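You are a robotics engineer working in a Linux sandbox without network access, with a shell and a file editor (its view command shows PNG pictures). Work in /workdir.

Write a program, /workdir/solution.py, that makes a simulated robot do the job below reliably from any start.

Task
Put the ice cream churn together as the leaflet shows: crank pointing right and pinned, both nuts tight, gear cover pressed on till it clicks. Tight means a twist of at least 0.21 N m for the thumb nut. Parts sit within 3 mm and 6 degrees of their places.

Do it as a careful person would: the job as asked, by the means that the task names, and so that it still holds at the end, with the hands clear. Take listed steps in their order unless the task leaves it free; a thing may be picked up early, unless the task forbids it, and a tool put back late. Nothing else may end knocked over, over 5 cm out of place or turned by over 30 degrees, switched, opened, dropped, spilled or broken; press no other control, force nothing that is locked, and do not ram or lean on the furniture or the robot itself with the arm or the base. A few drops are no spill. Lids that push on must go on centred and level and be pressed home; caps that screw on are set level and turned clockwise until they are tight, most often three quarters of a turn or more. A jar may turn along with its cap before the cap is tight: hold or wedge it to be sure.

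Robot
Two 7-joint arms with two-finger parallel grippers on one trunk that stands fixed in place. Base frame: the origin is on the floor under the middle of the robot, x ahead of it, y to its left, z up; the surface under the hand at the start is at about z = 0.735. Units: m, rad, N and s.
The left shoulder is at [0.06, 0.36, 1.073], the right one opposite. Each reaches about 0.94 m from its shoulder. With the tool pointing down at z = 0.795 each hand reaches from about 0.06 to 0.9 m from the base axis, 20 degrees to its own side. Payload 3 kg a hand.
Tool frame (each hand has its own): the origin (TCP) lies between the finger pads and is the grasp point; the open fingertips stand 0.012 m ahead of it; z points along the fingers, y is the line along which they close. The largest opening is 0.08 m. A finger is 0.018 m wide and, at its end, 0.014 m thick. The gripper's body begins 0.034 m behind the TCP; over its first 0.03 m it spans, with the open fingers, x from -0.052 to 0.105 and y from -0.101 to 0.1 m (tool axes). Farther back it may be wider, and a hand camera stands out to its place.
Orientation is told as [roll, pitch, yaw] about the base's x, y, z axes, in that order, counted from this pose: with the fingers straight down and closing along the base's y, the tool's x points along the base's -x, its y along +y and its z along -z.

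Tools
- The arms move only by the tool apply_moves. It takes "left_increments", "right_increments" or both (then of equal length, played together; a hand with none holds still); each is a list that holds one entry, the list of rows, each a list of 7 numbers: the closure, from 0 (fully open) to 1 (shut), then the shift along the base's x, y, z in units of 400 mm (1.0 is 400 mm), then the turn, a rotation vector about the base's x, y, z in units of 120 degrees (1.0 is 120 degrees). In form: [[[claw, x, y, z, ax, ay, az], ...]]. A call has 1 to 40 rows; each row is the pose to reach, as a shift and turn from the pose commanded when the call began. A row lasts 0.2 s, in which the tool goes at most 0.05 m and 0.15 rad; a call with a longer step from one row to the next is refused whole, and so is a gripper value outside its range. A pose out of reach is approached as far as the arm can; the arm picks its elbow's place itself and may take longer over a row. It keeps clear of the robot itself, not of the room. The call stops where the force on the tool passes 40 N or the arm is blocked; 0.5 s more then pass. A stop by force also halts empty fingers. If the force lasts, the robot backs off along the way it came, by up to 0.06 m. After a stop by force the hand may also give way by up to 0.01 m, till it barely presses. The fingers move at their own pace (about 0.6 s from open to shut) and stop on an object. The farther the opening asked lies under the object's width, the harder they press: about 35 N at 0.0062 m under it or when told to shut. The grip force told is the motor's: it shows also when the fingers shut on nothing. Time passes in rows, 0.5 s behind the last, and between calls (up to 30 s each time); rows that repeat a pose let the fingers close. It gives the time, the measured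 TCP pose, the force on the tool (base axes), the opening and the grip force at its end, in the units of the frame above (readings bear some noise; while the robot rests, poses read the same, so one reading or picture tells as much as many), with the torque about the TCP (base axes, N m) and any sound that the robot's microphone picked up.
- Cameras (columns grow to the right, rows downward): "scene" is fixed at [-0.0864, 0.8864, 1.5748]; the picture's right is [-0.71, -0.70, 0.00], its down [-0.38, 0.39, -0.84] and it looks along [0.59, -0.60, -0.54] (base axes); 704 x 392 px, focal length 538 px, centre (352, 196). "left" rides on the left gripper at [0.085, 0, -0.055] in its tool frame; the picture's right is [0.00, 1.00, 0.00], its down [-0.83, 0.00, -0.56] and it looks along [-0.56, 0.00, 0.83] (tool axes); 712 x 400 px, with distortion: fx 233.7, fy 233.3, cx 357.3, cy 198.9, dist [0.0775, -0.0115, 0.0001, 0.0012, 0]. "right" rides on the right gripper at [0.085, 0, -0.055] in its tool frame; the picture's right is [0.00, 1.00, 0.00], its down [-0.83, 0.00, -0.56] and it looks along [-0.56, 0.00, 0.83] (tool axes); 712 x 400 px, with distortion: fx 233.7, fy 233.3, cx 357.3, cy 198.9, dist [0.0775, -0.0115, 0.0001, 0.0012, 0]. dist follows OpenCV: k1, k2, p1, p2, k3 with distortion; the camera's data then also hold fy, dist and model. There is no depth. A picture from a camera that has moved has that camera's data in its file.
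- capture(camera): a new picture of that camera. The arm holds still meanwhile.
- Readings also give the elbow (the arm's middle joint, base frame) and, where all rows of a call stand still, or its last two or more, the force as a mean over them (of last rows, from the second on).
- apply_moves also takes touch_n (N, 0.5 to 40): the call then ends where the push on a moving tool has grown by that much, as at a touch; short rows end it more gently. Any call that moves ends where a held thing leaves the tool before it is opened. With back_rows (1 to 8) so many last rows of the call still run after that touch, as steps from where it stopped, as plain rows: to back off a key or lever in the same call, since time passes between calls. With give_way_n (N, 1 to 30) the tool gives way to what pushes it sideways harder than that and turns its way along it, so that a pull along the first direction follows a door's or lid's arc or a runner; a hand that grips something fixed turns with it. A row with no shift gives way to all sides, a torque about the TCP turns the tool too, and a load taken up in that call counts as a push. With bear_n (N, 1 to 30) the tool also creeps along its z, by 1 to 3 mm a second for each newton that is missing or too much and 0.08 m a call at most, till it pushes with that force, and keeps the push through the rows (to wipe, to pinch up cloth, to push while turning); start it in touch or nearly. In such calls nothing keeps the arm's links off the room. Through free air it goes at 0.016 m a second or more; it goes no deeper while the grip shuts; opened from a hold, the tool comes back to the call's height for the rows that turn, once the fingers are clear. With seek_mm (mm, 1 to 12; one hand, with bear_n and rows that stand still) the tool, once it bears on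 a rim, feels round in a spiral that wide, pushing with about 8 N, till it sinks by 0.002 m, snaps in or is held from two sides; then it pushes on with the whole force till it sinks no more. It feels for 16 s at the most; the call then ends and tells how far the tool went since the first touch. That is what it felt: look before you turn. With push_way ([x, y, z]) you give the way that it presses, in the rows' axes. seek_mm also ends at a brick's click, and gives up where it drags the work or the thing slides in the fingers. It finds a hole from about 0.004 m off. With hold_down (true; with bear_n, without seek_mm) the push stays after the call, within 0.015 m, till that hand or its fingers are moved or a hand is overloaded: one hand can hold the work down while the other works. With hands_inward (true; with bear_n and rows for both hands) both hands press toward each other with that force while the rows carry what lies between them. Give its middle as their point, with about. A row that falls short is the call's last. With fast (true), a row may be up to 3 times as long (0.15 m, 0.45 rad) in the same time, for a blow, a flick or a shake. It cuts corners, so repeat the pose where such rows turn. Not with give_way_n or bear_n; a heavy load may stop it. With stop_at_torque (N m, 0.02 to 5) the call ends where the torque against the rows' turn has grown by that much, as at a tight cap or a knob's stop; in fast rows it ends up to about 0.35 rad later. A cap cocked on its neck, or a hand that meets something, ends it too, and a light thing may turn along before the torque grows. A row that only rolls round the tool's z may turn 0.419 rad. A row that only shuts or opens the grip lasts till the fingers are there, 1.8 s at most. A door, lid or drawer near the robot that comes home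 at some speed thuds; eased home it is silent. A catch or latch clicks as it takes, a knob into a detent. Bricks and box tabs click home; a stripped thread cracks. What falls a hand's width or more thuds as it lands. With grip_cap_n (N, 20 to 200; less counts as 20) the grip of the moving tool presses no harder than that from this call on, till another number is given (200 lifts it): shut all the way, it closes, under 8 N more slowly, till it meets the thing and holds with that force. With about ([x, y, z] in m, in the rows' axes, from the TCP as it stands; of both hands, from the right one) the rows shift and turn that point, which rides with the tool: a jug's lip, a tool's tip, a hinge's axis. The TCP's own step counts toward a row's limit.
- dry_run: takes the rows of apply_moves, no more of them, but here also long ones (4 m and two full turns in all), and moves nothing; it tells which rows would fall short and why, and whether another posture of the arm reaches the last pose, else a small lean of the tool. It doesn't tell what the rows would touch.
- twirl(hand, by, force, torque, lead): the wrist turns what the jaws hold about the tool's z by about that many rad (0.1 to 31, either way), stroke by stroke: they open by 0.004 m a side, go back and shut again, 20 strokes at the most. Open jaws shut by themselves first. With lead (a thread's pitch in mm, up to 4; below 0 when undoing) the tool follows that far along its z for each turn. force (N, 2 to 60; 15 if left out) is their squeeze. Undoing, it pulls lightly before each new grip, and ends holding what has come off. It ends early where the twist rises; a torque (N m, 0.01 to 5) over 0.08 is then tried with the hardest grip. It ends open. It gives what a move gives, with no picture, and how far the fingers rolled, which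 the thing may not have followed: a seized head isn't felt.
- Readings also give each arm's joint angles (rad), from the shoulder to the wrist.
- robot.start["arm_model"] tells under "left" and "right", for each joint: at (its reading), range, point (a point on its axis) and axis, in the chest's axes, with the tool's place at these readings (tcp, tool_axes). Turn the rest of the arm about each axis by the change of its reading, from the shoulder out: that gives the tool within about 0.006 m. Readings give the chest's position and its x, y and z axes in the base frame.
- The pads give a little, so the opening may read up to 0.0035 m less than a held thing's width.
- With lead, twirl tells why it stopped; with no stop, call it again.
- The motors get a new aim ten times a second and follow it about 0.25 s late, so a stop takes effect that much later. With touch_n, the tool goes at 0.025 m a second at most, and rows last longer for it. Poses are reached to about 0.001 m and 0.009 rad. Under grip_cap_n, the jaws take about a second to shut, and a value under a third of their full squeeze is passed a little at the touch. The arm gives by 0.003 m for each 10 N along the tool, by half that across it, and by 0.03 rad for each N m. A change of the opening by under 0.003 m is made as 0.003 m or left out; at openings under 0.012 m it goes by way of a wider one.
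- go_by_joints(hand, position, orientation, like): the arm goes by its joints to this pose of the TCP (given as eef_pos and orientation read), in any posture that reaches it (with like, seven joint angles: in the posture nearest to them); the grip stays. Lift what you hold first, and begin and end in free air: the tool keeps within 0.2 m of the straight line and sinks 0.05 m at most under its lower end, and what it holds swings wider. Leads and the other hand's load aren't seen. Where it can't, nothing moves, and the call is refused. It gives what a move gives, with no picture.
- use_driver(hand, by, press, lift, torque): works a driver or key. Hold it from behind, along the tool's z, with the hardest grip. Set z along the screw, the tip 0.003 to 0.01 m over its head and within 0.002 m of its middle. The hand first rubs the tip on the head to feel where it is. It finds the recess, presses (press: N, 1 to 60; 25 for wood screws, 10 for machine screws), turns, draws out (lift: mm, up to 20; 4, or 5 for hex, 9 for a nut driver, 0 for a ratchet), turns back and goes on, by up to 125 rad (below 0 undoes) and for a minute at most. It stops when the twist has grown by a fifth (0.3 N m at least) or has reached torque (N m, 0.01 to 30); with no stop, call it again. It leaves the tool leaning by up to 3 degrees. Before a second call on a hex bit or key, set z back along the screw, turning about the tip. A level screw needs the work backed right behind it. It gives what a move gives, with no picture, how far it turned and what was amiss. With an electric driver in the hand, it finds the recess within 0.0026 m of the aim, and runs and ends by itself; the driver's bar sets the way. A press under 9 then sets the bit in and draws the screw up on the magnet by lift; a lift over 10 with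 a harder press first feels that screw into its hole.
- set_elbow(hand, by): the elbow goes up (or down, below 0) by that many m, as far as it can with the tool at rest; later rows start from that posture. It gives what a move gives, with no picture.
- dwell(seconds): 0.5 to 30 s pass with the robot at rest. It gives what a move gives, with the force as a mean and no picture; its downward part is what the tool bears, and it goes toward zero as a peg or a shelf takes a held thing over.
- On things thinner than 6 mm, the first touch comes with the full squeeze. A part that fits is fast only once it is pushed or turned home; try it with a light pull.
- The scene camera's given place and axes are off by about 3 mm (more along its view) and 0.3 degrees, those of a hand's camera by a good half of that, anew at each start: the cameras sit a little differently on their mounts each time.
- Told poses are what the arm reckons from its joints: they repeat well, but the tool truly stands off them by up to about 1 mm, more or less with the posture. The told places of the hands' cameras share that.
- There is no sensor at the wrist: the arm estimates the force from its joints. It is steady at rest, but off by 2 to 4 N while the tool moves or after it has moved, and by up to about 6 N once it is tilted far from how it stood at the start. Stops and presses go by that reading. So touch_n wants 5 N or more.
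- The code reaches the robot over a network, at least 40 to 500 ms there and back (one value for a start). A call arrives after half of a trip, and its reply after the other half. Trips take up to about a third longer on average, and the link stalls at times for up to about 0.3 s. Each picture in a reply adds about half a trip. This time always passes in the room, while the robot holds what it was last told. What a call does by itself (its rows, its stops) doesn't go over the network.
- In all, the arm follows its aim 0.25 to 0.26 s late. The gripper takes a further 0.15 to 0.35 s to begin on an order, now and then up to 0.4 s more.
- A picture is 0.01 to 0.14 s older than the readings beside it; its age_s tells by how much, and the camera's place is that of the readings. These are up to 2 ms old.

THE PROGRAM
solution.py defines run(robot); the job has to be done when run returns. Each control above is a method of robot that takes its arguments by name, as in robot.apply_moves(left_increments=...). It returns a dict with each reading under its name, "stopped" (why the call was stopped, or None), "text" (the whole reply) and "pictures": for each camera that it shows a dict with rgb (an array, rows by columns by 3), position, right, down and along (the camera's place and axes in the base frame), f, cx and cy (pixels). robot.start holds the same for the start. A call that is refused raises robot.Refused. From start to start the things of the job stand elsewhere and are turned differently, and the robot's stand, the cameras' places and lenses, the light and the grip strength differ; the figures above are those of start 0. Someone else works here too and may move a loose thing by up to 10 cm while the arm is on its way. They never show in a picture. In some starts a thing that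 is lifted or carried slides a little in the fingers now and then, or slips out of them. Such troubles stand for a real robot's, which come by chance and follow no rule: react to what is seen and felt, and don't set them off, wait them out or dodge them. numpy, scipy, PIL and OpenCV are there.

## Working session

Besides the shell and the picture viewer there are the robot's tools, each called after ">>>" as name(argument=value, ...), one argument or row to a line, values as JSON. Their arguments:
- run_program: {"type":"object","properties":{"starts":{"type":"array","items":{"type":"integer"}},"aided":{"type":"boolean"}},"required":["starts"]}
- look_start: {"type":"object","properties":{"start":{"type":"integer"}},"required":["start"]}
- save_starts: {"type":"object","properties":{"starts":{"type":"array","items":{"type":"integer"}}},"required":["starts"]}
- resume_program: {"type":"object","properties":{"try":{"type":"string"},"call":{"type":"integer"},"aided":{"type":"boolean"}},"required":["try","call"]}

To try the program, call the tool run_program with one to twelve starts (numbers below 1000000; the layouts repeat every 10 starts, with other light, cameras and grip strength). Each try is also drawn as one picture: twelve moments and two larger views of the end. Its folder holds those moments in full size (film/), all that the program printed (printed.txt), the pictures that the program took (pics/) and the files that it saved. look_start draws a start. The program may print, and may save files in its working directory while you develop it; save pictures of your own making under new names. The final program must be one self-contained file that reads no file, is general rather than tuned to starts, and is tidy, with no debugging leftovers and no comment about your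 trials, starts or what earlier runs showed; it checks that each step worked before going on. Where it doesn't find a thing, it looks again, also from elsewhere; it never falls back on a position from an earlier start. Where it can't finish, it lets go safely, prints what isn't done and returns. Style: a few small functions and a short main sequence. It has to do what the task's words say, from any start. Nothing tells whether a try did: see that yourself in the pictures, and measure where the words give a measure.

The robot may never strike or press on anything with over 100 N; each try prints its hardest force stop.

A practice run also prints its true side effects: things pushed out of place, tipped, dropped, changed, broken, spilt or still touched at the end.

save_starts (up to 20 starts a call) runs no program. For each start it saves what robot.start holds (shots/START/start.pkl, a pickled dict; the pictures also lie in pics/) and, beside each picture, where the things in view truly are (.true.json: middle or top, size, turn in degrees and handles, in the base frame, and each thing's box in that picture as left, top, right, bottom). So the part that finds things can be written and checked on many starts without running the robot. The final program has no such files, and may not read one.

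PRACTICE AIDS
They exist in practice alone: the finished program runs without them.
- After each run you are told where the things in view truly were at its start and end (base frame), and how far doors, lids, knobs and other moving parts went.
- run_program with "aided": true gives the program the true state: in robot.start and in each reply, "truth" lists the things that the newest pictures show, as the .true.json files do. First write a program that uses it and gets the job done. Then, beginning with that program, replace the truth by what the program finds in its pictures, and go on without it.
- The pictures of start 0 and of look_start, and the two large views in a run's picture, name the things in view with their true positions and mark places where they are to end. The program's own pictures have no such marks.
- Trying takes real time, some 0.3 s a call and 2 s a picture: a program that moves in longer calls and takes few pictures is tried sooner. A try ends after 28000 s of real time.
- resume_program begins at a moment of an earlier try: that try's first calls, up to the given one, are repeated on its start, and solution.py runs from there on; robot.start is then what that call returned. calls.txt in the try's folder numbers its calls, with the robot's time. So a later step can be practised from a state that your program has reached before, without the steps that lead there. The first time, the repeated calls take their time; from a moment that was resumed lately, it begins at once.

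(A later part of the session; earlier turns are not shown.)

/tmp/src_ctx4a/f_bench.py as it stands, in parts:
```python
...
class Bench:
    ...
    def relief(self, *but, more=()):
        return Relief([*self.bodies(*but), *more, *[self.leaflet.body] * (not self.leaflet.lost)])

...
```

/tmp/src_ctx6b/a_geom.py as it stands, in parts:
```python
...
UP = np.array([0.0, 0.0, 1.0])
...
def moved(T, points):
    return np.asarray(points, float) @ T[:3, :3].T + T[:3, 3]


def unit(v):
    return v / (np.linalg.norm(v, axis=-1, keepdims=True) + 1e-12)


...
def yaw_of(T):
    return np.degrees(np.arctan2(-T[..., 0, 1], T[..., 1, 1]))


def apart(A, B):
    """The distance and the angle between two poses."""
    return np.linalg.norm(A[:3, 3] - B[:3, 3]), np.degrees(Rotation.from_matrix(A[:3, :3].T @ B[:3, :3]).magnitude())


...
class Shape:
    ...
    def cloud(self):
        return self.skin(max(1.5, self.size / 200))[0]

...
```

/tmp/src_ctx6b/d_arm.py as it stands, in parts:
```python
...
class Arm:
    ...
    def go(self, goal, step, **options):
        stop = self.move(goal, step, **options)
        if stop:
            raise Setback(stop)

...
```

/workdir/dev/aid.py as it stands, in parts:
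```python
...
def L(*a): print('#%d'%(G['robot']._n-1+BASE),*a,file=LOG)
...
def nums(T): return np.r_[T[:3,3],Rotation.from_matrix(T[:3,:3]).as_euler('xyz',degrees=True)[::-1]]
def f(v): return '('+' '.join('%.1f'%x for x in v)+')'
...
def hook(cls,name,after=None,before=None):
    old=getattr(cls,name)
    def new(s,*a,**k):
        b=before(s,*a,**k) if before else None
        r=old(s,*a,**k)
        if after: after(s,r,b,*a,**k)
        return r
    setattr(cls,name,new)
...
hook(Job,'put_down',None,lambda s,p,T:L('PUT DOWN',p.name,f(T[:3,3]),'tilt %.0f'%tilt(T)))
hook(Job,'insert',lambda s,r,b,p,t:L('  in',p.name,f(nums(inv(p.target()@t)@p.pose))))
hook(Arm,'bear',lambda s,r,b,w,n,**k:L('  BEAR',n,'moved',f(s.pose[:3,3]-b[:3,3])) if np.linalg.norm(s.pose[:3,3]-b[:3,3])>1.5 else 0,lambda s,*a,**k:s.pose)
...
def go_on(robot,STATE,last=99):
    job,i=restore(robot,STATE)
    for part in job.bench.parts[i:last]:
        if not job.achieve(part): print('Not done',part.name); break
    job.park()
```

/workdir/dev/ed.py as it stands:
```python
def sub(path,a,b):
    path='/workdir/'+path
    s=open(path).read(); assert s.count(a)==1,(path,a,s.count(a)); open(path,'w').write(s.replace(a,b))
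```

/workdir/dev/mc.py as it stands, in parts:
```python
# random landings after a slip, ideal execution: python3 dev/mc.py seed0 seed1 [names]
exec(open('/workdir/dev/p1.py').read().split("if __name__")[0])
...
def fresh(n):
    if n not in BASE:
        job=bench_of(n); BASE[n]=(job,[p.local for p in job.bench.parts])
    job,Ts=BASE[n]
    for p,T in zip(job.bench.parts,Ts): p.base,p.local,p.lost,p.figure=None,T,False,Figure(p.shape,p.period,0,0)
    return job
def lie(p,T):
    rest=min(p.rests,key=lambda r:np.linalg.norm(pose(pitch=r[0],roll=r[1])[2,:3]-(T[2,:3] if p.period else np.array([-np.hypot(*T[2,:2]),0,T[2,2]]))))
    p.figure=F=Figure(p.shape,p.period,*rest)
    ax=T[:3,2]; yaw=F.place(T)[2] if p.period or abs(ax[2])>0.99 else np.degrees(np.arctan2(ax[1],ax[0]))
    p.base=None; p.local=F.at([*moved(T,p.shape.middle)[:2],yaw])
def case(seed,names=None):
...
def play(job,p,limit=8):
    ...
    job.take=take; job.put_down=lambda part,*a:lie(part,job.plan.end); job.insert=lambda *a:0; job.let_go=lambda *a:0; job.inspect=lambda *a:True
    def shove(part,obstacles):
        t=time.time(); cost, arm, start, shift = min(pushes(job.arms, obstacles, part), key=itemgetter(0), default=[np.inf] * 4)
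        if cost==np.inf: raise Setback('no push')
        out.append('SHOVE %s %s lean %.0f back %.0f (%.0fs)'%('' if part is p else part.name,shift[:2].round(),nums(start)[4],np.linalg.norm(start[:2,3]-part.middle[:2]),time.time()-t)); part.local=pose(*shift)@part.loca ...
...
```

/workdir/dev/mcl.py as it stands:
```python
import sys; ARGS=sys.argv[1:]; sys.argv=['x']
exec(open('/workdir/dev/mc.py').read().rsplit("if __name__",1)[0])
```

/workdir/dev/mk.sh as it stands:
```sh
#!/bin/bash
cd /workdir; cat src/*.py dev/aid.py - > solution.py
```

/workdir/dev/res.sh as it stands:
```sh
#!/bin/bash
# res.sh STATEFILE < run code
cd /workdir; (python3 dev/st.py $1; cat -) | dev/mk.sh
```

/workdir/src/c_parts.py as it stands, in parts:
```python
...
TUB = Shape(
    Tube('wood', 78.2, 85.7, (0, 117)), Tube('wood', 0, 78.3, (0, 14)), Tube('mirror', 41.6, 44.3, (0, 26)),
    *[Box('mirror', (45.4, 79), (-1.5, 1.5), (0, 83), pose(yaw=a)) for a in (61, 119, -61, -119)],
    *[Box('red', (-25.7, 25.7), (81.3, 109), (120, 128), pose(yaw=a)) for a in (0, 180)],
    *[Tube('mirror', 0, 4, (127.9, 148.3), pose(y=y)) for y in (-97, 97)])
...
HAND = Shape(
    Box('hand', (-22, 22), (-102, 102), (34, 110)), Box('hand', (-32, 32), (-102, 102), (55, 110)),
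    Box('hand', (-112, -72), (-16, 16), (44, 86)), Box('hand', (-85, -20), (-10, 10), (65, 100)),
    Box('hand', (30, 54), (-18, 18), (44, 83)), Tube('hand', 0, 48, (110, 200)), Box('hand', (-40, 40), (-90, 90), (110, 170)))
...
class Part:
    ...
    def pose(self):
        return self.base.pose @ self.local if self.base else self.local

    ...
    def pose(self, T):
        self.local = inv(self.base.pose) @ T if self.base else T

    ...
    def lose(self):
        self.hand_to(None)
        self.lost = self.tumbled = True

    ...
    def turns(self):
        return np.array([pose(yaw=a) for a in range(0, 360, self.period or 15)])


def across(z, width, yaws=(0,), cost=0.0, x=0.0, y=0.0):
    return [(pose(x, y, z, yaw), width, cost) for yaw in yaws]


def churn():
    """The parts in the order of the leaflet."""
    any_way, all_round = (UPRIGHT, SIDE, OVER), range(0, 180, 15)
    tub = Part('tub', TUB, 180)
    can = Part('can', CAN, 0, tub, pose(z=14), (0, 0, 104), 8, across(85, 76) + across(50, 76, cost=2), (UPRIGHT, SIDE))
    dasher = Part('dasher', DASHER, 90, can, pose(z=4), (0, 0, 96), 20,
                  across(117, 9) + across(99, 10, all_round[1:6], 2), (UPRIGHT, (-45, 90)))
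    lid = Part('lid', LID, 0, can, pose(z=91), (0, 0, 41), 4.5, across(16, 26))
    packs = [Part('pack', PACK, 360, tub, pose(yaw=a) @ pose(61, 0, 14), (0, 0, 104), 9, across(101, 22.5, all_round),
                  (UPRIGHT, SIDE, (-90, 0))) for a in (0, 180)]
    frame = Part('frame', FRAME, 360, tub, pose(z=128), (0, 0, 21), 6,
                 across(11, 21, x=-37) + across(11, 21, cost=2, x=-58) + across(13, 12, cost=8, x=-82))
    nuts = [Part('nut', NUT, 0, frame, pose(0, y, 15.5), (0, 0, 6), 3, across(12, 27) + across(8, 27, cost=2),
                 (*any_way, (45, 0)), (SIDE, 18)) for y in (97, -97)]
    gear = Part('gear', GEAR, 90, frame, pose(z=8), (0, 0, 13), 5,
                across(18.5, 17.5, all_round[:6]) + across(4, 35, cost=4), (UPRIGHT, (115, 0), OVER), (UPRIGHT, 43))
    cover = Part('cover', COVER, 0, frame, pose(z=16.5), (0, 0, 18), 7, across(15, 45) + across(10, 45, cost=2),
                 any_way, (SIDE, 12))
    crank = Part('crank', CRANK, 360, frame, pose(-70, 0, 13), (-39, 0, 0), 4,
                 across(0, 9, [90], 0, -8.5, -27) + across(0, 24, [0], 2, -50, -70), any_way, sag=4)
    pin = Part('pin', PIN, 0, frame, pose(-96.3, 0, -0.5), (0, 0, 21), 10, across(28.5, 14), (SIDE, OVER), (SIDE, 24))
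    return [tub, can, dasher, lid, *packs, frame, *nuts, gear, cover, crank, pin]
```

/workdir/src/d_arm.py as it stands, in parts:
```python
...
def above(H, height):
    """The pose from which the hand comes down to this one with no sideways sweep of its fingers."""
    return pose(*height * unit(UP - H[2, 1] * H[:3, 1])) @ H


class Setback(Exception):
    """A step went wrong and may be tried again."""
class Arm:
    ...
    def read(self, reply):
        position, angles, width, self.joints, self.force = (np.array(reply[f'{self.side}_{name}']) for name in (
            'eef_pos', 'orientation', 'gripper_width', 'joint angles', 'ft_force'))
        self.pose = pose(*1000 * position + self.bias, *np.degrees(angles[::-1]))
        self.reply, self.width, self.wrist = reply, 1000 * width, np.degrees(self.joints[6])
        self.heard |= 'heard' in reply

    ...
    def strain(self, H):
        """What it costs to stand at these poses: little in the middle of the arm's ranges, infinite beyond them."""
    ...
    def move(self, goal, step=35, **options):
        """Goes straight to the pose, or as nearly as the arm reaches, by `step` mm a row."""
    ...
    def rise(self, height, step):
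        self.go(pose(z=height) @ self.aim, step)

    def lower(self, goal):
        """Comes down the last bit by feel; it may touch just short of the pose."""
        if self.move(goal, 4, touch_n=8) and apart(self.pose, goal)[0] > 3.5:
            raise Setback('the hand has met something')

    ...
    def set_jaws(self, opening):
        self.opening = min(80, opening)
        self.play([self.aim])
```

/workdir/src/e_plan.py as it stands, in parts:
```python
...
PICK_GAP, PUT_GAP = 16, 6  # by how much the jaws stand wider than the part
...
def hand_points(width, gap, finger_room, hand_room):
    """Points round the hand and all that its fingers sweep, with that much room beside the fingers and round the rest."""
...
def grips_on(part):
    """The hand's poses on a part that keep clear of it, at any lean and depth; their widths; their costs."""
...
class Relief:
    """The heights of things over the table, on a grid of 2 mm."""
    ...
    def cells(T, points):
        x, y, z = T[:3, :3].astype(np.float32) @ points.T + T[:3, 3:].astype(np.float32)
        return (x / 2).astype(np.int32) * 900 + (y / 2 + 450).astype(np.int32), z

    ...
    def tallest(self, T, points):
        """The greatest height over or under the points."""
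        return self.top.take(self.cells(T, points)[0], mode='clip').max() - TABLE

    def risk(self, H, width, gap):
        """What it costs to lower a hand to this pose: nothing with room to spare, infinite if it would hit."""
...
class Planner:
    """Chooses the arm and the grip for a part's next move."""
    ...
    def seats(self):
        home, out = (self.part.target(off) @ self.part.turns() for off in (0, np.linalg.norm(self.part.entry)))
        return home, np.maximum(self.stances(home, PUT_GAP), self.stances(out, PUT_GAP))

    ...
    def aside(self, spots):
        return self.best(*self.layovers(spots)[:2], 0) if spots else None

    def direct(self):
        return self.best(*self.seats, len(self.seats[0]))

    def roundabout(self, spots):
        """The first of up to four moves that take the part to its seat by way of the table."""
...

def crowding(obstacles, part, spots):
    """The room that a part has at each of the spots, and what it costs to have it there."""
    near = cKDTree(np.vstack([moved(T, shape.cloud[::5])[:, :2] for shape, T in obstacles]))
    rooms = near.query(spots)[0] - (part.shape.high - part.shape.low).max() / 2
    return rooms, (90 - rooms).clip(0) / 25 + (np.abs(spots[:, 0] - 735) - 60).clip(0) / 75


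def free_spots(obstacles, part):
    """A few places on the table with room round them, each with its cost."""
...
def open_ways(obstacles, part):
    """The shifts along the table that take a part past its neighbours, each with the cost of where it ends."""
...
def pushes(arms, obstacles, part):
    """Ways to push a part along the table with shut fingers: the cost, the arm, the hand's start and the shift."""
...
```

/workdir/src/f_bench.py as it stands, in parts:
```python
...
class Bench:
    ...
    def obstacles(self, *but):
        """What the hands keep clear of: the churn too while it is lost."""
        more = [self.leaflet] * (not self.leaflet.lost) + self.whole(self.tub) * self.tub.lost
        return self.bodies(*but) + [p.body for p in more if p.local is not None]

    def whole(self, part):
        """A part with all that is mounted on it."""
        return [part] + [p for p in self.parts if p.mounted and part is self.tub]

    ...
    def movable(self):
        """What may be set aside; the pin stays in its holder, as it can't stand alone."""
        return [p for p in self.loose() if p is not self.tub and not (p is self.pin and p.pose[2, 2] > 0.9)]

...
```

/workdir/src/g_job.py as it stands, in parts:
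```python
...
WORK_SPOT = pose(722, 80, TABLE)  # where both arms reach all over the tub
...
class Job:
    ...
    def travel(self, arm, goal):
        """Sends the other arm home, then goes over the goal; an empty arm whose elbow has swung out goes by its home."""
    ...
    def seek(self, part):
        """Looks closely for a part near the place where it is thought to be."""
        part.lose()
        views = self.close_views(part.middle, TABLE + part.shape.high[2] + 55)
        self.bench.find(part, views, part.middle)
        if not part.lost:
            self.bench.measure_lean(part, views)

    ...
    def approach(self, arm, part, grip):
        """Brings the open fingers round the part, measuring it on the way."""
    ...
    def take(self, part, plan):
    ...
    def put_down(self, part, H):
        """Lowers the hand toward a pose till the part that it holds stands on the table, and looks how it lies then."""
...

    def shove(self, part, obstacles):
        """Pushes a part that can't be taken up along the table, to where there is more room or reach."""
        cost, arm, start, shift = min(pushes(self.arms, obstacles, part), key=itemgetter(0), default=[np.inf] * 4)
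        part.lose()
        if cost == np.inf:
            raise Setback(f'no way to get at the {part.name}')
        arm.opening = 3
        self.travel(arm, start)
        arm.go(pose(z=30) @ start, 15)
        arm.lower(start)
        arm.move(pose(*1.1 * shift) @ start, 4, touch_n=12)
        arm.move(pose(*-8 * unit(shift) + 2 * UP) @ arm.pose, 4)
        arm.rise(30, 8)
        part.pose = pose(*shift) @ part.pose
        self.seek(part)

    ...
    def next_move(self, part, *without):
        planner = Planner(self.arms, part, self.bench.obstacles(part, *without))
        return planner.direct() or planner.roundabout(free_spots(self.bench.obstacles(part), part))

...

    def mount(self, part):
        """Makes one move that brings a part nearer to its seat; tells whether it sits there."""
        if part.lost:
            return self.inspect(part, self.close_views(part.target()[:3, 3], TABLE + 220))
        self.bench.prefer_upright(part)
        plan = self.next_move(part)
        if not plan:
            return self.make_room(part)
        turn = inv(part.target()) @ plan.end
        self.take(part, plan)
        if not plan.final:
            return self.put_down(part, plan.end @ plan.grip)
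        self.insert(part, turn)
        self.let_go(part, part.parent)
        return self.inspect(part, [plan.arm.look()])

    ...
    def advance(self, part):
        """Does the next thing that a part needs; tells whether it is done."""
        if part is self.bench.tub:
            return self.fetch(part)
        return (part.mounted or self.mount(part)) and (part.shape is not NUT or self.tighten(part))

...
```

View /tmp/m.png

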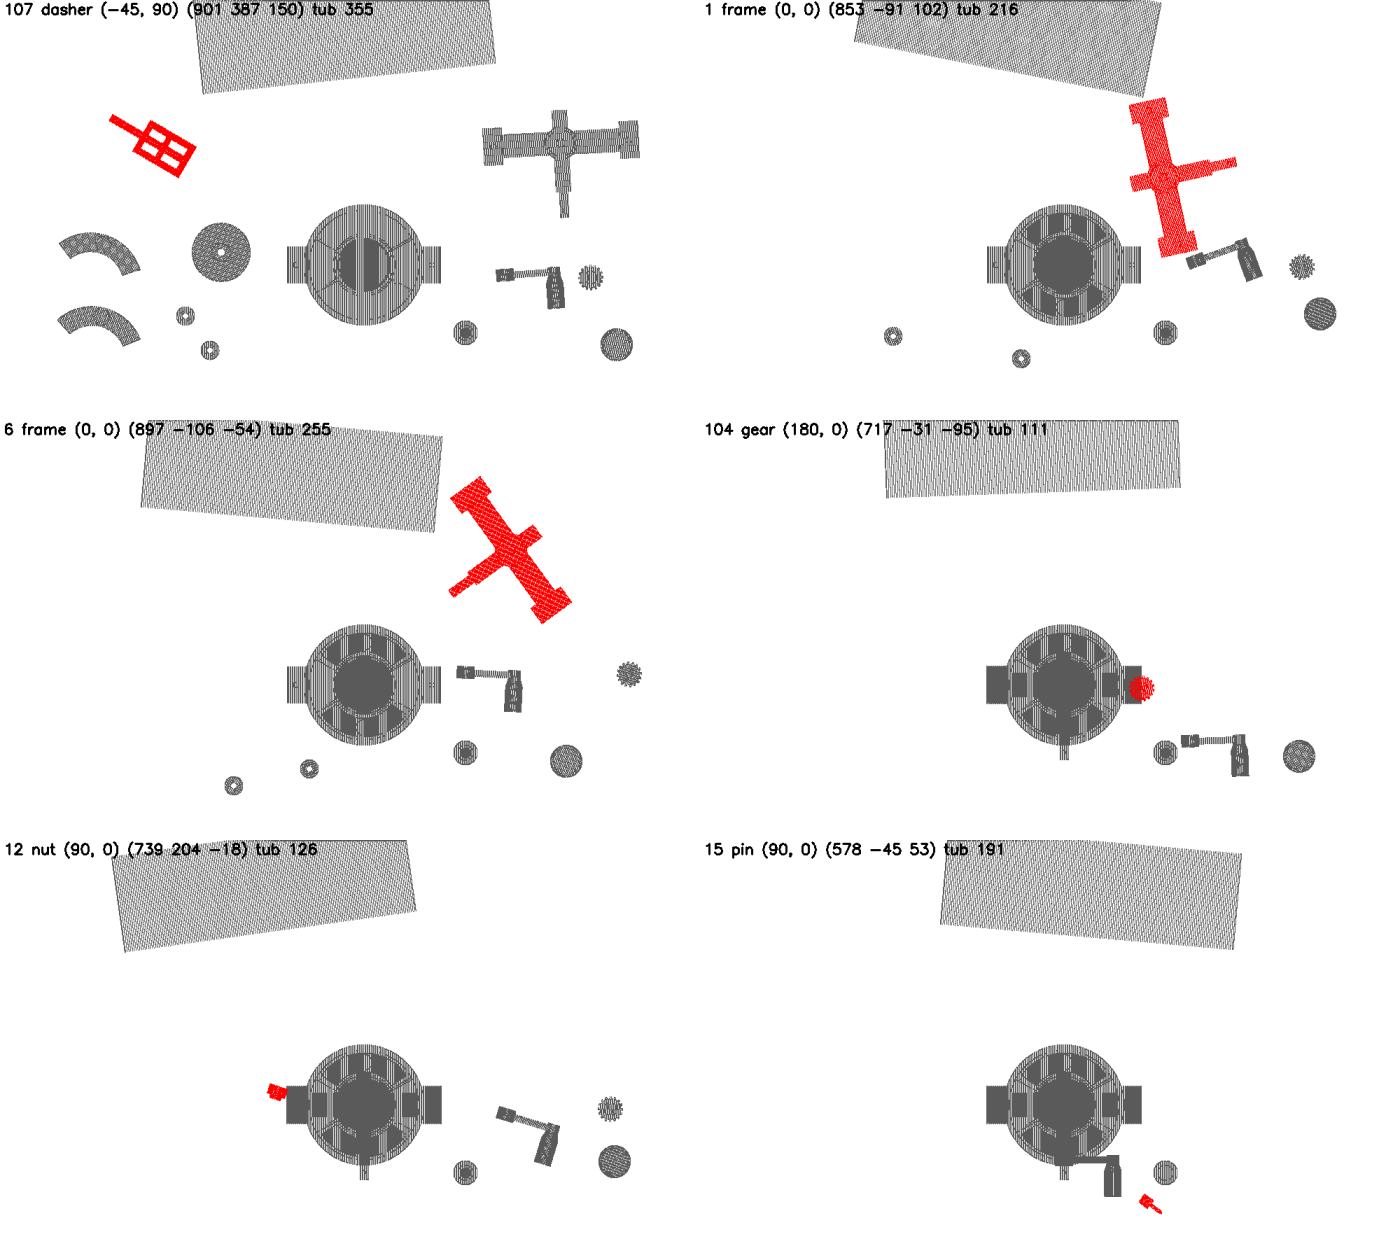

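```bash
cd /workdir; export OMP_NUM_THREADS=1 OPENBLAS_NUM_THREADS=1; cat /tmp/a.txt; cat > /tmp/t.py <<'EOF'
exec(open('/workdir/dev/mcl.py').read())
for seed in (12,104,15):
    job,p,txt=case(seed); print(txt); obs=job.bench.obstacles(p)
    ways=list(open_ways(obs,p)); print(len(ways),[(tuple(s[:2].round()),round(c,1)) for s,c in ways if np.linalg.norm(s)>50])
    pl=Planner(job.arms,p,obs); print('picks',np.isfinite(pl.picks).sum(),'tallest',pl.relief.tallest(p.pose,p.shape.cloud))
    P=sorted(pushes(job.arms,obs,p),key=itemgetter(0)); print(len(P)); 
    for c,a,s,sh in P[:5]: print('  %.2f'%c,a.side,nums(s).round(),sh.round())
EOF
python3 /tmp/t.py
```

```text
FAIL 107 dasher (-45, 90) (901 387 150) tub 355 | [pack]l 0/0>0/0 t0, [pack]l 0/0>0/0 t0, [pack]l 0/0>0/0 t0, [pack]l 0/0>0/0 t0, [pack]l 0/0>0/0 t0, [pack]l 0/0>0/0 t0, [pack]l 0/0>0/0 t0, [pack]l 0/0>0/0 t0, LOOP 113s
FAIL 5 gear (180, 0) (724 -224 147) tub 304 | r -24/0>41/0 t115, r 42/0>-23/0 t115, r 42/0>-23/0 t115, r 42/0>-23/0 t115, r 42/0>-23/0 t115, r 42/0>-23/0 t115, r 42/0>-23/0 t115, r 42/0>-23/0 t115, LOOP 54s
FAIL 15 pin (90, 0) (578 -45 53) tub 191 | SHOVE  [30. 17.] lean -20 back 30 (6s), no push 13s
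12 nut (90, 0) (739 204 -18) tub 126
34 [((np.float64(70.0), np.float64(0.0)), np.float64(1.8)), ((np.float64(68.0), np.float64(18.0)), np.float64(1.6)), ((np.float64(61.0), np.float64(35.0)), np.float64(1.3)), ((np.float64(49.0), np.float64(49.0)), np.float64(1.1)), ((np.float64(35.0), np.float64(61.0)), np.float64(1.0)), ((np.float64(18.0), np.float64(68.0)), np.float64(0.8)), ((np.float64(0.0), np.float64(70.0)), np.float64(0.8)), ((np.float64(-18.0), np.float64(68.0)), np.float64(0.9)), ((np.float64(-35.0), np.float64(61.0)), np.float64(1.1)), ((np.float64(-49.0), np.float64(49.0)), np.float64(1.6)), ((np.float64(-61.0), np.float64(35.0)), np.float64(2.1)), ((np.float64(-68.0), np.float64(18.0)), np.float64(2.6)), ((np.float64(-70.0), np.float64(0.0)), np.float64(3.0)), ((np.float64(-68.0), np.float64(-18.0)), np.float64(3.2)), ((np.float64(61.0), np.float64(-35.0)), np.float64(2.9)), ((np.float64(68.0), np.float64(-18.0)), np.float64(2.3))]
picks 0 tallest 136.0
0
104 gear (180, 0) (717 -31 -95) tub 111
26 [((np.float64(70.0), np.float64(0.0)), np.float64(2.7)), ((np.float64(-68.0), np.float64(18.0)), np.float64(3.3)), ((np.float64(-70.0), np.float64(0.0)), np.float64(3.7)), ((np.float64(-49.0), np.float64(-49.0)), np.float64(3.6)), ((np.float64(-35.0), np.float64(-61.0)), np.float64(3.0)), ((np.float64(-18.0), np.float64(-68.0)), np.float64(2.3)), ((np.float64(-0.0), np.float64(-70.0)), np.float64(1.6)), ((np.float64(18.0), np.float64(-68.0)), np.float64(1.6)), ((np.float64(35.0), np.float64(-61.0)), np.float64(1.9)), ((np.float64(49.0), np.float64(-49.0)), np.float64(2.2)), ((np.float64(61.0), np.float64(-35.0)), np.float64(2.5)), ((np.float64(68.0), np.float64(-18.0)), np.float64(2.7))]
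picks 0 tallest 161.5
0
15 pin (90, 0) (578 -45 53) tub 191
24 [((np.float64(68.0), np.float64(18.0)), np.float64(3.7)), ((np.float64(61.0), np.float64(35.0)), np.float64(4.3)), ((np.float64(49.0), np.float64(49.0)), np.float64(4.9)), ((np.float64(35.0), np.float64(61.0)), np.float64(5.1)), ((np.float64(18.0), np.float64(68.0)), np.float64(5.3)), ((np.float64(0.0), np.float64(70.0)), np.float64(5.0)), ((np.float64(-18.0), np.float64(68.0)), np.float64(4.6)), ((np.float64(-18.0), np.float64(-68.0)), np.float64(3.3)), ((np.float64(-0.0), np.float64(-70.0)), np.float64(3.5)), ((np.float64(18.0), np.float64(-68.0)), np.float64(3.8))]
picks 0 tallest 0.5
40
  6.11 right [557. -67. 752.  30. -20.   0.] [30. 17.  0.]
  6.22 right [582. -70. 755. 180.  45.   0.] [ 0. 35.  0.]
  6.37 left [582. -70. 755. 180.  45.   0.] [ 0. 35.  0.]
  6.37 right [584. -66. 755. 180.  45.   0.] [-9. 34.  0.]
  6.38 right [564. -82. 752.  30. -20.   0.] [18. 30.  0.]
```

```bash
cd /workdir; export OMP_NUM_THREADS=1 OPENBLAS_NUM_THREADS=1; cat > /tmp/t.py <<'EOF'
exec(open('/workdir/dev/mcl.py').read())
job,p,txt=case(15); print(txt); obs=job.bench.obstacles(p); R0=Relief([]); R1=Relief(obs)
G,W,C=grips_on(p); print(len(G), nums(p.pose))
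n=0
for T in p.pose@p.turns():
  for g,w,c in zip(G,W,C):
    H=T@g
    s=[float(a.strain(H)) for a in job.arms]
    if min(s)<np.inf and R0.risk(H,w,PICK_GAP)<np.inf:
        pts=hand_points(w,PICK_GAP,0,4); cells,h=R1.cells(H,pts); bad=h<R1.top[cells]
        print(nums(H).round(),np.round(s,1),bad.sum(),pts[bad].mean(axis=0).round() if bad.any() else '',moved(H,pts[bad]).mean(axis=0).round() if bad.any() else '')
job,p,txt=case(5); print(txt)
for i in range(3):
    plan=job.next_move(p); print('now',nums(p.pose).round(),'H',nums(p.pose@plan.grip).round(),'->',nums(plan.end).round(),'H',nums(plan.end@plan.grip).round(),plan.width); lie(p,plan.end)
EOF
python3 /tmp/t.py 2>&1 | tail -50
```

```text
[584. -38. 751.  53.  24.   0.] [1.5 1.2] 190 [ 43. -24.  91.] [649.   8. 817.]
[ 584.  -38.  751. -127.  -24.    0.] [1.5 inf] 460 [-73.  18.  84.] [659.  31. 798.]
[584. -37. 751.  53.  30.   0.] [1.7 1.6] 274 [ 41. -27. 104.] [659.  16. 821.]
[585. -36. 751.  53.  36.  -0.] [inf 1.9] 396 [ 40. -28. 115.] [668.  26. 820.]
[586. -36. 751.  53.  42.   0.] [inf 2.3] 510 [ 33. -30. 117.] [672.  28. 816.]
[586. -36. 751.  53.  42.  -0.] [inf 2.3] 510 [ 33. -30. 117.] [672.  28. 816.]
[585. -36. 751.  53.  36.  -0.] [inf 1.9] 396 [ 40. -28. 115.] [668.  26. 820.]
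[584. -37. 751.  53.  30.  -0.] [1.7 1.6] 274 [ 41. -27. 104.] [659.  16. 821.]
[ 584.  -38.  751. -127.  -24.    0.] [1.5 inf] 460 [-73.  18.  84.] [659.  31. 798.]
[584. -38. 751.  53.  24.  -0.] [1.5 1.2] 190 [ 43. -24.  91.] [649.   8. 817.]
[ 583.  -39.  751. -127.  -18.    0.] [1.3 inf] 401 [-77.  10.  76.] [650.  33. 800.]
[583. -39. 751.  53.  18.  -0.] [1.3 0.9] 146 [45. -9. 81.] [632.  10. 814.]
[ 586.  -36.  750. -127.  -12.    0.] [1.1 inf] 374 [-80.   4.  72.] [645.  36. 803.]
[ 583.  -39.  751. -127.  -12.    0.] [1.2 inf] 364 [-79.   4.  74.] [642.  32. 806.]
[586. -36. 750.  53.  12.  -0.] [1.1 0.5] 146 [45. -1. 76.] [622.  11. 815.]
[583. -39. 751.  53.  12.  -0.] [1.2 0.6] 147 [47.  3. 81.] [619.  12. 820.]
[ 585.  -36.  750. -127.   -6.    0.] [1.1 inf] 374 [-79.   2.  74.] [639.  31. 815.]
[ 582.  -40.  750. -127.   -6.    0.] [1.2 inf] 358 [-80.   2.  74.] [637.  28. 816.]
[ 588.  -32.  749. -127.   -6.    0.] [1.1 inf] 373 [-79.   2.  72.] [642.  34. 813.]
[585. -36. 750.  53.   6.  -0.] [1.1 0.4] 147 [49.  6. 82.] [615.  13. 826.]
[582. -40. 750.  53.   6.  -0.] [1.2 0.4] 141 [50.  9. 83.] [611.  12. 828.]
[588. -32. 749.  53.   6.  -0.] [1.1 0.4] 148 [45.  3. 77.] [618.  12. 821.]
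[ 585.  -37.  750. -127.    0.    0.] [1.1 inf] 340 [-80.   1.  73.] [634.  26. 823.]
[ 582.  -41.  750. -127.    0.    0.] [1.2 inf] 312 [-83.   3.  72.] [634.  24. 822.]
[ 588.  -33.  750. -127.    0.    0.] [1.1 inf] 343 [-80.   1.  73.] [637.  30. 823.]
[585. -37. 750.  53.   0.  -0.] [1.1 0.2] 124 [51. 10. 79.] [608.  10. 829.]
[582. -41. 750.  53.   0.  -0.] [1.2 0.2] 91 [53. 10. 80.] [606.   7. 830.]
[588. -33. 750.  53.   0.  -0.] [1.1 0.2] 134 [50.  9. 80.] [611.  12. 830.]
[ 584.  -38.  750. -127.    6.    0.] [1.5 inf] 235 [-84.   4.  67.] [634.  21. 826.]
[ 581.  -41.  749. -127.    6.    0.] [1.5 inf] 218 [-88.   4.  65.] [633.  20. 823.]
[ 587.  -34.  750. -127.    6.    0.] [1.5 inf] 281 [-82.   3.  69.] [635.  24. 828.]
[584. -38. 750.  53.  -6.  -0.] [1.5 0.4] 59 [54. 13. 65.] [603.   8. 821.]
[581. -41. 749.  53.  -6.  -0.] [1.5 0.4] 39 [56. 14. 60.] [600.   6. 814.]
[587. -34. 750.  53.  -6.  -0.] [1.4 0.4] 91 [52. 12. 69.] [605.   9. 825.]
[ 584.  -38.  750. -127.   12.    0.] [1.8 inf] 205 [-89.   3.  65.] [631.  19. 832.]
[ 587.  -34.  751. -127.   12.    0.] [1.8 inf] 217 [-87.   3.  65.] [633.  20. 833.]
[584. -38. 750.  53. -12.  -0.] [1.8 0.6] 27 [57. 15. 58.] [598.   5. 818.]
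[587. -34. 751.  53. -12.  -0.] [1.8 0.5] 44 [55. 13. 58.] [602.   7. 819.]
[ 586.  -35.  751. -127.   18.    0.] [2.2 inf] 187 [-89.   2.  63.] [627.  16. 839.]
[586. -35. 751.  53. -18.  -0.] [2.2 0.7] 18 [57. 14. 53.] [597.   4. 819.]
[ 585.  -36.  751. -127.   24.    0.] [2.5 inf] 158 [-94.   0.  61.] [623.  13. 846.]
[585. -36. 751.  53. -24.  -0.] [2.5 0.9] 3 [58. 15. 44.] [595.   1. 815.]
[ 585.  -37.  751. -127.   30.    0.] [2.9 inf] 142 [-102.   -3.   59.] [618.  12. 853.]
[ 584.  -37.  751. -127.   36.    0.] [3.2 inf] 115 [-107.   -8.   54.] [611.  11. 858.]
[ 584.  -38.  751. -127.   42.    0.] [3.5 inf] 61 [-110.  -11.   49.] [604.   7. 861.]
[ 583.  -39.  751. -127.   48.    0.] [3.9 inf] 17 [-112.  -14.   44.] [597.   3. 863.]
5 gear (180, 0) (724 -224 147) tub 304
now [ 724. -224.  761.  -33.    0.  180.] H [ 723. -227.  764.   57.  -24.    0.] -> [ 730. -359.  754. -150.    0.  115.] H [ 731. -360.  758.  -60.   41.    0.] 35.0
now [ 724. -348.  761. -150.    0. -180.] H [ 727. -353.  763.  -60.   42.    0.] -> [ 640. -400.  754.  -90.    0. -115.] H [ 641. -400.  760.    0.  -23.    0.] 35.0
now [ 652. -400.  761.  -90.    0. -180.] H [ 657. -400.  763.   -0.   42.    0.] -> [ 666. -405.  754.  -60.    0. -115.] H [ 667. -405.  760.   30.  -23.    0.] 35.0
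```

```bash
cd /workdir; rm -rf /tmp/src_ctx7a; cp -r src /tmp/src_ctx7a; cat dev/ed.py; cat > /tmp/e.py <<'EOF'
exec(open('/workdir/dev/ed.py').read())
sub('src/c_parts.py',"""                 across(11, 21, x=-37) + across(11, 21, cost=2, x=-58) + across(13, 12, cost=8, x=-82))""",
"""                 across(11, 21, x=-37) + across(11, 21, cost=2, x=-58) + across(13, 12, cost=8, x=-82)
                 + across(11, 32, [90], 8, y=42) + across(11, 32, [90], 8, y=-42))""")
sub('src/e_plan.py',"""def crowding(obstacles, part, spots):
    \"\"\"The room that a part has at each of the spots, and what it costs to have it there.\"\"\"
    near = cKDTree(np.vstack([moved(T, shape.cloud[::5])[:, :2] for shape, T in obstacles]))
    rooms = near.query(spots)[0] - (part.shape.high - part.shape.low).max() / 2
""","""def outline(bodies):
    return np.vstack([moved(T, shape.cloud[::5])[:, :2] for shape, T in bodies])


def gaps(bodies, spots):
    \"\"\"How far each of the spots is from the nearest of the bodies, seen from above.\"\"\"
    return cKDTree(outline(bodies)).query(spots)[0]


def crowding(obstacles, part, spots):
    \"\"\"The room that a part has at each of the spots, and what it costs to have it there.\"\"\"
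    rooms = gaps(obstacles, spots) - (part.shape.high - part.shape.low).max() / 2
""")
s=open('src/e_plan.py').read()
s+='''

def tugs(arms, obstacles, tub, goal):
    """Ways to slide the tub to a goal by its rim or an ear: the cost, the arm, the grip and its width."""
    relief, shift = Relief(obstacles), goal[:2, 3] - tub.pose[:2, 3]
    turn = np.radians(yaw_of(goal) - yaw_of(tub.pose))
    holds = [(pose(yaw=a) @ pose(82, 0, 108), 14) for a in range(0, 360, 5)] + [(pose(0, y, 133), 58) for y in (97, -97)]
    for arm, (hold, width), flip in product(arms, holds, (90, -90)):
        grip = hold @ pose(yaw=flip)
        lever = (tub.pose @ grip)[:2, 3] - tub.pose[:2, 3]
        twist = abs(lever[0] * shift[1] - lever[1] * shift[0] - 60 ** 2 * turn) - 0.2 * lever @ shift  # the grip takes little
        cost = arm.strain(tub.pose @ grip) + arm.strain(goal @ grip) + relief.risk(tub.pose @ grip, width, PICK_GAP)
        if cost < np.inf:
            yield twist / 200 + cost, arm, grip, width
'''
open('src/e_plan.py','w').write(s)
s=open('src/g_job.py').read()
a=s.index("    def shove(self"); b=s.index("    def mount(self")
s=s[:a]+'''    # -------- making room

    def shove(self, part):
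        """Pushes a part along the table, to where there is more room or reach."""
        ways = list(pushes(self.arms, self.bench.obstacles(part), part))
        part.lose()
        if not ways:
            raise Setback(f'no way to get at the {part.name}')
        _, arm, start, shift = min(ways, key=itemgetter(0))
        arm.opening = 3
        self.travel(arm, start)
        arm.go(pose(z=30) @ start, 15)
        arm.lower(start)
        arm.move(pose(*1.1 * shift) @ start, 4, touch_n=12)
        arm.move(pose(*-8 * unit(shift) + 2 * UP) @ arm.pose, 4)
        arm.rise(30, 8)
        part.pose = pose(*shift) @ part.pose
        self.seek(part)

    def pull(self, goals):
        """Slides the tub to the first of the goals to which an arm can take it."""
        tub = self.bench.tub
        for goal in goals:
            for _, arm, grip, width in sorted(tugs(self.arms, self.bench.obstacles(), tub, goal), key=itemgetter(0)):
                arm.opening = width + PICK_GAP
                self.approach(arm, tub, grip)
                tub.lose()
                arm.set_jaws(0)
                arm.go(goal @ grip, 6)
                arm.set_jaws(width + PICK_GAP)
                return arm.rise(70, 12)
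        tub.lose()
        raise Setback('the tub is out of reach')

    def dislodge(self, part):
        """Frees a part that can't be taken up: slides the churn away if that is close by, or else shoves the part."""
        churn = self.bench.whole(self.bench.tub)
        if gaps([p.body for p in churn], outline([part.body])).min() > 60:
            return self.shove(part)
        goals = np.array([pose(*60 * pose(yaw=a)[:3, 0]) @ churn[0].pose for a in range(0, 360, 20)])
        own, rest = (gaps(bodies, goals[:, :2, 3]) for bodies in ([part.body], self.bench.obstacles(part, *churn)))
        self.pull(goals[np.argsort(3 * (116 - rest).clip(0) - own)[:5]])

    def set_aside(self, part, *taken):
        """Moves a part to a free spot that is clear of the (shape, pose) pairs too."""
        obstacles = self.bench.obstacles(part)
        plan = Planner(self.arms, part, obstacles).aside(free_spots([*obstacles, *taken], part))
        if not plan:
            return self.dislodge(part)
        self.take(part, plan)
        self.put_down(part, plan.end @ plan.grip)

    def next_move(self, part, *without):
        planner = Planner(self.arms, part, self.bench.obstacles(part, *without))
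        return planner.direct() or planner.roundabout(free_spots(self.bench.obstacles(part), part))

    def make_room(self, part):
        """Moves what keeps the hands from a part's seat or from the part."""
        if Planner(self.arms, part, self.bench.obstacles(part)).seats[1].min() == np.inf and not self.fetch():
            return
        near = sorted(set(self.bench.movable()) - {part}, key=lambda p: np.linalg.norm(p.middle - part.middle))
        for neighbour in near[:3]:
            plan = self.next_move(part, neighbour)
            if plan:
                return self.set_aside(neighbour, (HAND, part.pose @ plan.grip), (HAND, plan.end @ plan.grip))
        self.dislodge(part)

    # -------- the steps

    def fetch(self):
        """Slides the tub to where it is worked on, after clearing its way; tells whether it is there."""
        tub = self.bench.tub
        if apart(tub.pose, WORK_SPOT)[0] < 12:
            return True
        way = np.linspace(tub.pose[:3, 3], WORK_SPOT[:3, 3], 5)
        for part in self.bench.movable():
            if gaps([part.body], way[1:, :2]).min() < 116:
                return self.set_aside(part, *[(TUB, pose(*p, yaw_of(tub.pose))) for p in way])
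        self.pull([WORK_SPOT])

'''+s[b:]
s=s.replace("            return self.fetch(part)\n","            return self.fetch()\n")
open('src/g_job.py','w').write(s)
sub('src/f_bench.py',"""        more = [self.leaflet] * (not self.leaflet.lost) + self.whole(self.tub) * self.tub.lost
""","""        more = [self.leaflet] * (not self.leaflet.lost) + self.whole(self.tub) * self.tub.lost
""")
s=open('dev/mc.py').read()
s=s.replace("""rest=min(p.rests,key=lambda r:np.linalg.norm(pose(pitch=r[0],roll=r[1])[2,:3]-(T[2,:3] if p.period else np.array([-np.hypot(*T[2,:2]),0,T[2,2]]))))""",
"""T,rest=min(((U,r) for U in T@p.turns() for r in p.rests),key=lambda x:np.linalg.norm(pose(pitch=x[1][0],roll=x[1][1])[2,:3]-x[0][2,:3]))""")
s=s.replace("    def shove(part,obstacles):\n","    def pull(goals):\n        for g in goals:\n            o=sorted(tugs(job.arms,job.bench.obstacles(),job.bench.tub,g),key=itemgetter(0))\n            if o: out.append('PULL %s %s w%d'%(g[:2,3].round(),o[0][1].side,o[0][3])); job.bench.tub.local=g; return\n        raise Setback('no pull')\n    job.pull=pull\n    def shove(part):\n        obstacles=job.bench.obstacles(part)\n")
s=s.replace("BASE[n]=(job,[p.local for p in job.bench.parts])","BASE[n]=(job,[p.local for p in job.bench.parts])")
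open('dev/mc.py','w').write(s)
s=open('dev/aid.py').read()
s=s.replace("hook(Job,'insert'","hook(Job,'shove',None,lambda s,p:L('SHOVE',p.name,f(p.middle)))\nhook(Job,'pull',lambda s,r,b,g:L('PULLED',f(nums(b)),'goal',f(nums(g[0])),[(a.side,f(nums(a.pose))) for a in s.arms if a.pose[0,3]>500]),lambda s,g:s.bench.tub.pose)\nhook(Job,'insert'")
open('dev/aid.py','w').write(s)
EOF
python3 /tmp/e.py; export OMP_NUM_THREADS=1 OPENBLAS_NUM_THREADS=1; head -12 dev/sv.py; (python3 dev/mc.py - 107,5,15 > /tmp/a.txt 2>&1 &) ; time python3 dev/mc.py - 1,104,12,6; sleep 20; cat /tmp/a.txt
```

```text
def sub(path,a,b):
    path='/workdir/'+path
    s=open(path).read(); assert s.count(a)==1,(path,a,s.count(a)); open(path,'w').write(s.replace(a,b))
exec(open('/workdir/dev/vt.py').read())
class R: pass
def survey_data(n,run='020'):
    out,start=pickle.load(open(f'/workdir/runs/{run}_start{n}/survey.pkl','rb'))
    r=R(); r.start=start; arms={s:Arm(r,s) for s in('left','right')}
    for s in arms: arms[s].calibrate(start['pictures'][s])
    views=[View(pic,fix,arms[side].green,[(fingers(round(w)-2),H@pose(z=-1))]) for side,H,fix,w,tr,pic in out]
    things={}
    for tr in [start['truth']]+[o[4] for o in out]:
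        for t in tr:
            if t['name'] in NAMES: things[(t['name'],tuple(t['centre']))]=truthpose(t)
    return views,list(things.values()),start
ok   1 frame (0, 0) (853 -91 102) tub 216 | PULL [732. 139.] left w58, r -12/0>-12/0 t0, r -12/0>-12/0 t0 15s
ok   104 gear (180, 0) (717 -31 -95) tub 111 | PULL [732. 139.] left w58, r -18/0>47/-0 t115, r 43/0>-29/0 t43, r -12/-0>-12/0 t0 18s
ok   12 nut (90, 0) (739 204 -18) tub 126 | PULL [732.  21.] right w58, PULL [778. -18.] right w58, l -6/0>-6/-0 t90, l 42/0>-48/0 t0 20s
ok   6 frame (0, 0) (897 -106 -54) tub 255 | r -24/0>-24/0 t0 3s
ok   107 dasher (-45, 90) (901 387 150) tub 355 | [pack]l -12/0>-12/0 t0, l -5/-30>-5/-30 t90, l -12/0>-12/0 t90, l 42/-0>-48/0 t0, l 0/0>0/0 t0 45s
ok   5 gear (180, 0) (724 -224 147) tub 304 | r -24/0>41/0 t115, r 43/0>-29/0 t43, r -6/-0>-6/-0 t0 17s
ok   15 pin (90, 0) (578 -45 53) tub 191 | PULL [768. 119.] left w58, r 0/0>0/0 t90, r 42/0>-48/0 t0 5s
real	0m56.750s
user	0m55.139s
sys	0m0.665s
```

```bash
cd /workdir; export OMP_NUM_THREADS=1 OPENBLAS_NUM_THREADS=1; nohup python3 dev/mc.py 200 330 > /tmp/mc1.txt 2>&1 &
cd /workdir; ls runs/038_start7/*.pkl runs/038_start18/*.pkl | xargs -n1 basename | tr '\n' ' '; cat dev/st.py; sed -n '/#384/,/#441/p' runs/038_start7/log.txt | cut -c1-170;  sed -n '/#213/,$p' runs/038_start18/log.txt | cut -c1-170
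```

```text
state_0.pkl state_101.pkl state_110.pkl state_125.pkl state_147.pkl state_169.pkl state_191.pkl state_213.pkl state_225.pkl state_24.pkl state_247.pkl state_36.pkl state_58.pkl state_89.pkl views.pkl state_0.pkl state_10.pkl state_117.pkl state_139.pkl state_160.pkl state_182.pkl state_205.pkl state_21.pkl state_219.pkl state_241.pkl state_262.pkl state_304.pkl state_344.pkl state_364.pkl state_384.pkl state_396.pkl state_418.pkl state_43.pkl state_441.pkl state_467.pkl state_477.pkl state_501.pkl state_511.pkl state_534.pkl state_74.pkl state_86.pkl state_95.pkl views.pkl import sys; print('STATE=',repr(open(sys.argv[1],'rb').read()))
#384   meas cover q0.47 d (-1.5 -1.0 0.0 0.0) true-est (1.0 -0.6 0.2) yaw 0 tilt 0/0
#384 ===== crank t=1146 cpu 169
#384 take crank right (710.3 -148.9 755.4 93.7 -6.0 0.0) -> (644.7 55.8 884.0 90.6 -6.0 0.0) cpu 171
#387   meas crank q0.78 d (0.2 0.5 0.0 -0.0) true-est (-1.5 -1.2 -0.4) yaw 0 tilt 0/0
#390   meas crank q0.63 d (-0.4 0.0 0.0 0.2) true-est (-1.3 -1.1 -0.4) yaw 0 tilt 0/0
#394   took w9.3
#395     r (709.4 -147.9 878.6 94.3 -6.2 0.1) F (0.0 1.8 -2.0) w0.0 the held thing left the tool 
#395 RECOVER stopped in row 5 (right hand): the held thing left the tool; the commanded pose is now the measured one
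#407 find crank wide (705.4 -55.9 747.4) yaw 9 tilt 0 
#418 find crank near (705.6 -55.1 747.4) yaw 9 tilt 0 true-est (-0.6 -0.9 -0.4) yaw 1 tilt 0/0
#418 take crank right (687.4 -93.7 754.3 -170.8 30.0 -0.0) -> (599.6 13.2 882.9 -179.4 30.0 0.0) cpu 186
#421   meas crank q0.62 d (-0.4 0.1 0.0 -0.3) true-est (0.0 -1.1 -0.4) yaw 1 tilt 0/0
#424   meas crank q0.67 d (0.4 0.3 0.0 0.8) true-est (-0.9 -1.1 -0.4) yaw 0 tilt 0/0
#428   took w23.7
#432   held crank q0.23 d (0.0 0.2 1.1 0.8 -48.1 1.6) true-est (-5.5 -2.8 -10.0) yaw 0 tilt 61/48
#432   churn d (-0.4 1.4 0.6) true-est (-0.5 -1.6 -0.2) yaw -1
#434     r (587.9 12.6 883.9 171.0 77.6 -11.1) F (0.5 -1.2 -4.7) w23.7 TOUCH 
#435   BEAR 8 moved (12.1 1.8 4.7)
#436   BEAR 8 moved (7.5 -0.9 3.7)
#437   BEAR 8 moved (5.9 -0.3 2.7)
#437   in crank (10.0 1.1 11.0 1.8 1.5 0.4)
#439     r (612.2 13.3 895.5 170.8 76.3 -13.1) F (2.4 -0.9 -4.4) w30.3  {'heard': 'thud'}
#440     r (615.7 11.6 925.0 171.9 76.6 -11.4) F (0.6 -1.3 -3.9) w30.3  {'heard': 'thud, thud, thud'}
#441   OFFSET (2.4 -1.7 -0.1)
#213   meas lid q0.70 d (-1.0 0.6 0.0 0.0) true-est (1.2 -0.1 -0.0) yaw 0 tilt 0/0
#213 ===== pack t=448 cpu 134
#213 take pack left (653.1 398.8 839.0 -16.4 0.0 0.0) -> (786.4 75.6 853.0 -2.6 0.0 0.0) cpu 138
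#216   meas pack q0.68 d (0.6 0.1 -0.0 0.4) true-est (0.2 -0.5 0.2) yaw 0 tilt 0/0
#219   meas pack q0.64 d (-0.1 -0.1 0.0 0.0) true-est (0.3 -0.4 0.2) yaw 0 tilt 0/0
#223   took w22.3
#224     l (652.7 398.7 930.3 -16.3 0.0 0.2) F (-0.5 2.8 -3.0) w0.0 the held thing left the tool 
#224 RECOVER stopped in row 3 (left hand): the held thing left the tool; the commanded pose is now the measured one
#235 find pack wide (699.3 404.4 758.2) yaw -31 tilt 90 
#247 find pack near (700.1 404.7 758.2) yaw -31 tilt 90 true-est (-0.1 -0.7 -0.2) yaw 0 tilt 90/90
#247 RECOVER the pack is in the way
#247 RECOVER the pack is in the way
#247 RECOVER the pack is in the way
#247 RECOVER the pack is in the way
```

```bash
cd /workdir; bash dev/res.sh runs/038_start7/state_418.pkl <<'EOF'
def run(robot): go_on(robot,STATE)
EOF
```

```text
(no output)
```

>>> resume_program(
  try="038_start7",
  call=418,
  aided=true,
)

```text
start 7: the program ran to its end; ended at 1358 s after 69 calls; force stops 0; side effects: none; picture: runs/039_start7/film.png
truly, at the start (base frame, m): churn tub middle [0.791, 0.083, 0.809], turned -93.0 degrees; cream can middle [0.879, 0.286, 0.784], turned -102.0 degrees; churn dasher middle [0.865, 0.417, 0.799], turned -107.0 degrees; can lid middle [0.74, 0.284, 0.746], turned -113.0 degrees; freezer pack middle [0.742, 0.455, 0.79], turned -108.0 degrees; freezer pack middle [0.638, 0.457, 0.79], turned -103.0 degrees; gear frame middle [0.866, -0.203, 0.745], turned -87.0 degrees; drive gear middle [0.704, -0.244, 0.748], turned -90.0 degrees; churn crank middle [0.688, -0.158, 0.747], turned -86.0 degrees; crank pin middle [0.625, -0.065, 0.753], turned -90.0 degrees; thumb nut middle [0.649, 0.335, 0.744], turned -91.0 degrees; thumb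 nut middle [0.66, 0.155, 0.744], turned -56.0 degrees; gear cover middle [0.608, -0.281, 0.747], turned -97.0 degrees
truly, at the end (base frame, m): churn tub middle [0.713, 0.136, 0.809], turned -90.0 degrees; cream can middle [0.713, 0.135, 0.798], turned -148.0 degrees; can lid middle [0.714, 0.135, 0.851], turned 167.0 degrees; freezer pack middle [0.663, 0.135, 0.804], turned 90.0 degrees; freezer pack middle [0.764, 0.135, 0.804], turned -90.0 degrees; gear frame middle [0.682, 0.135, 0.873], turned -89.0 degrees; churn crank middle [0.612, 0.099, 0.873], turned -89.0 degrees; crank pin middle [0.617, 0.135, 0.88], turned -149.0 degrees; thumb nut middle [0.714, 0.039, 0.88], turned -131.0 degrees; thumb nut middle [0.713, 0.233, 0.88], turned -50.0 degrees; gear cover middle [0.714, 0.135, 0.892], turned -69.0 degrees
```

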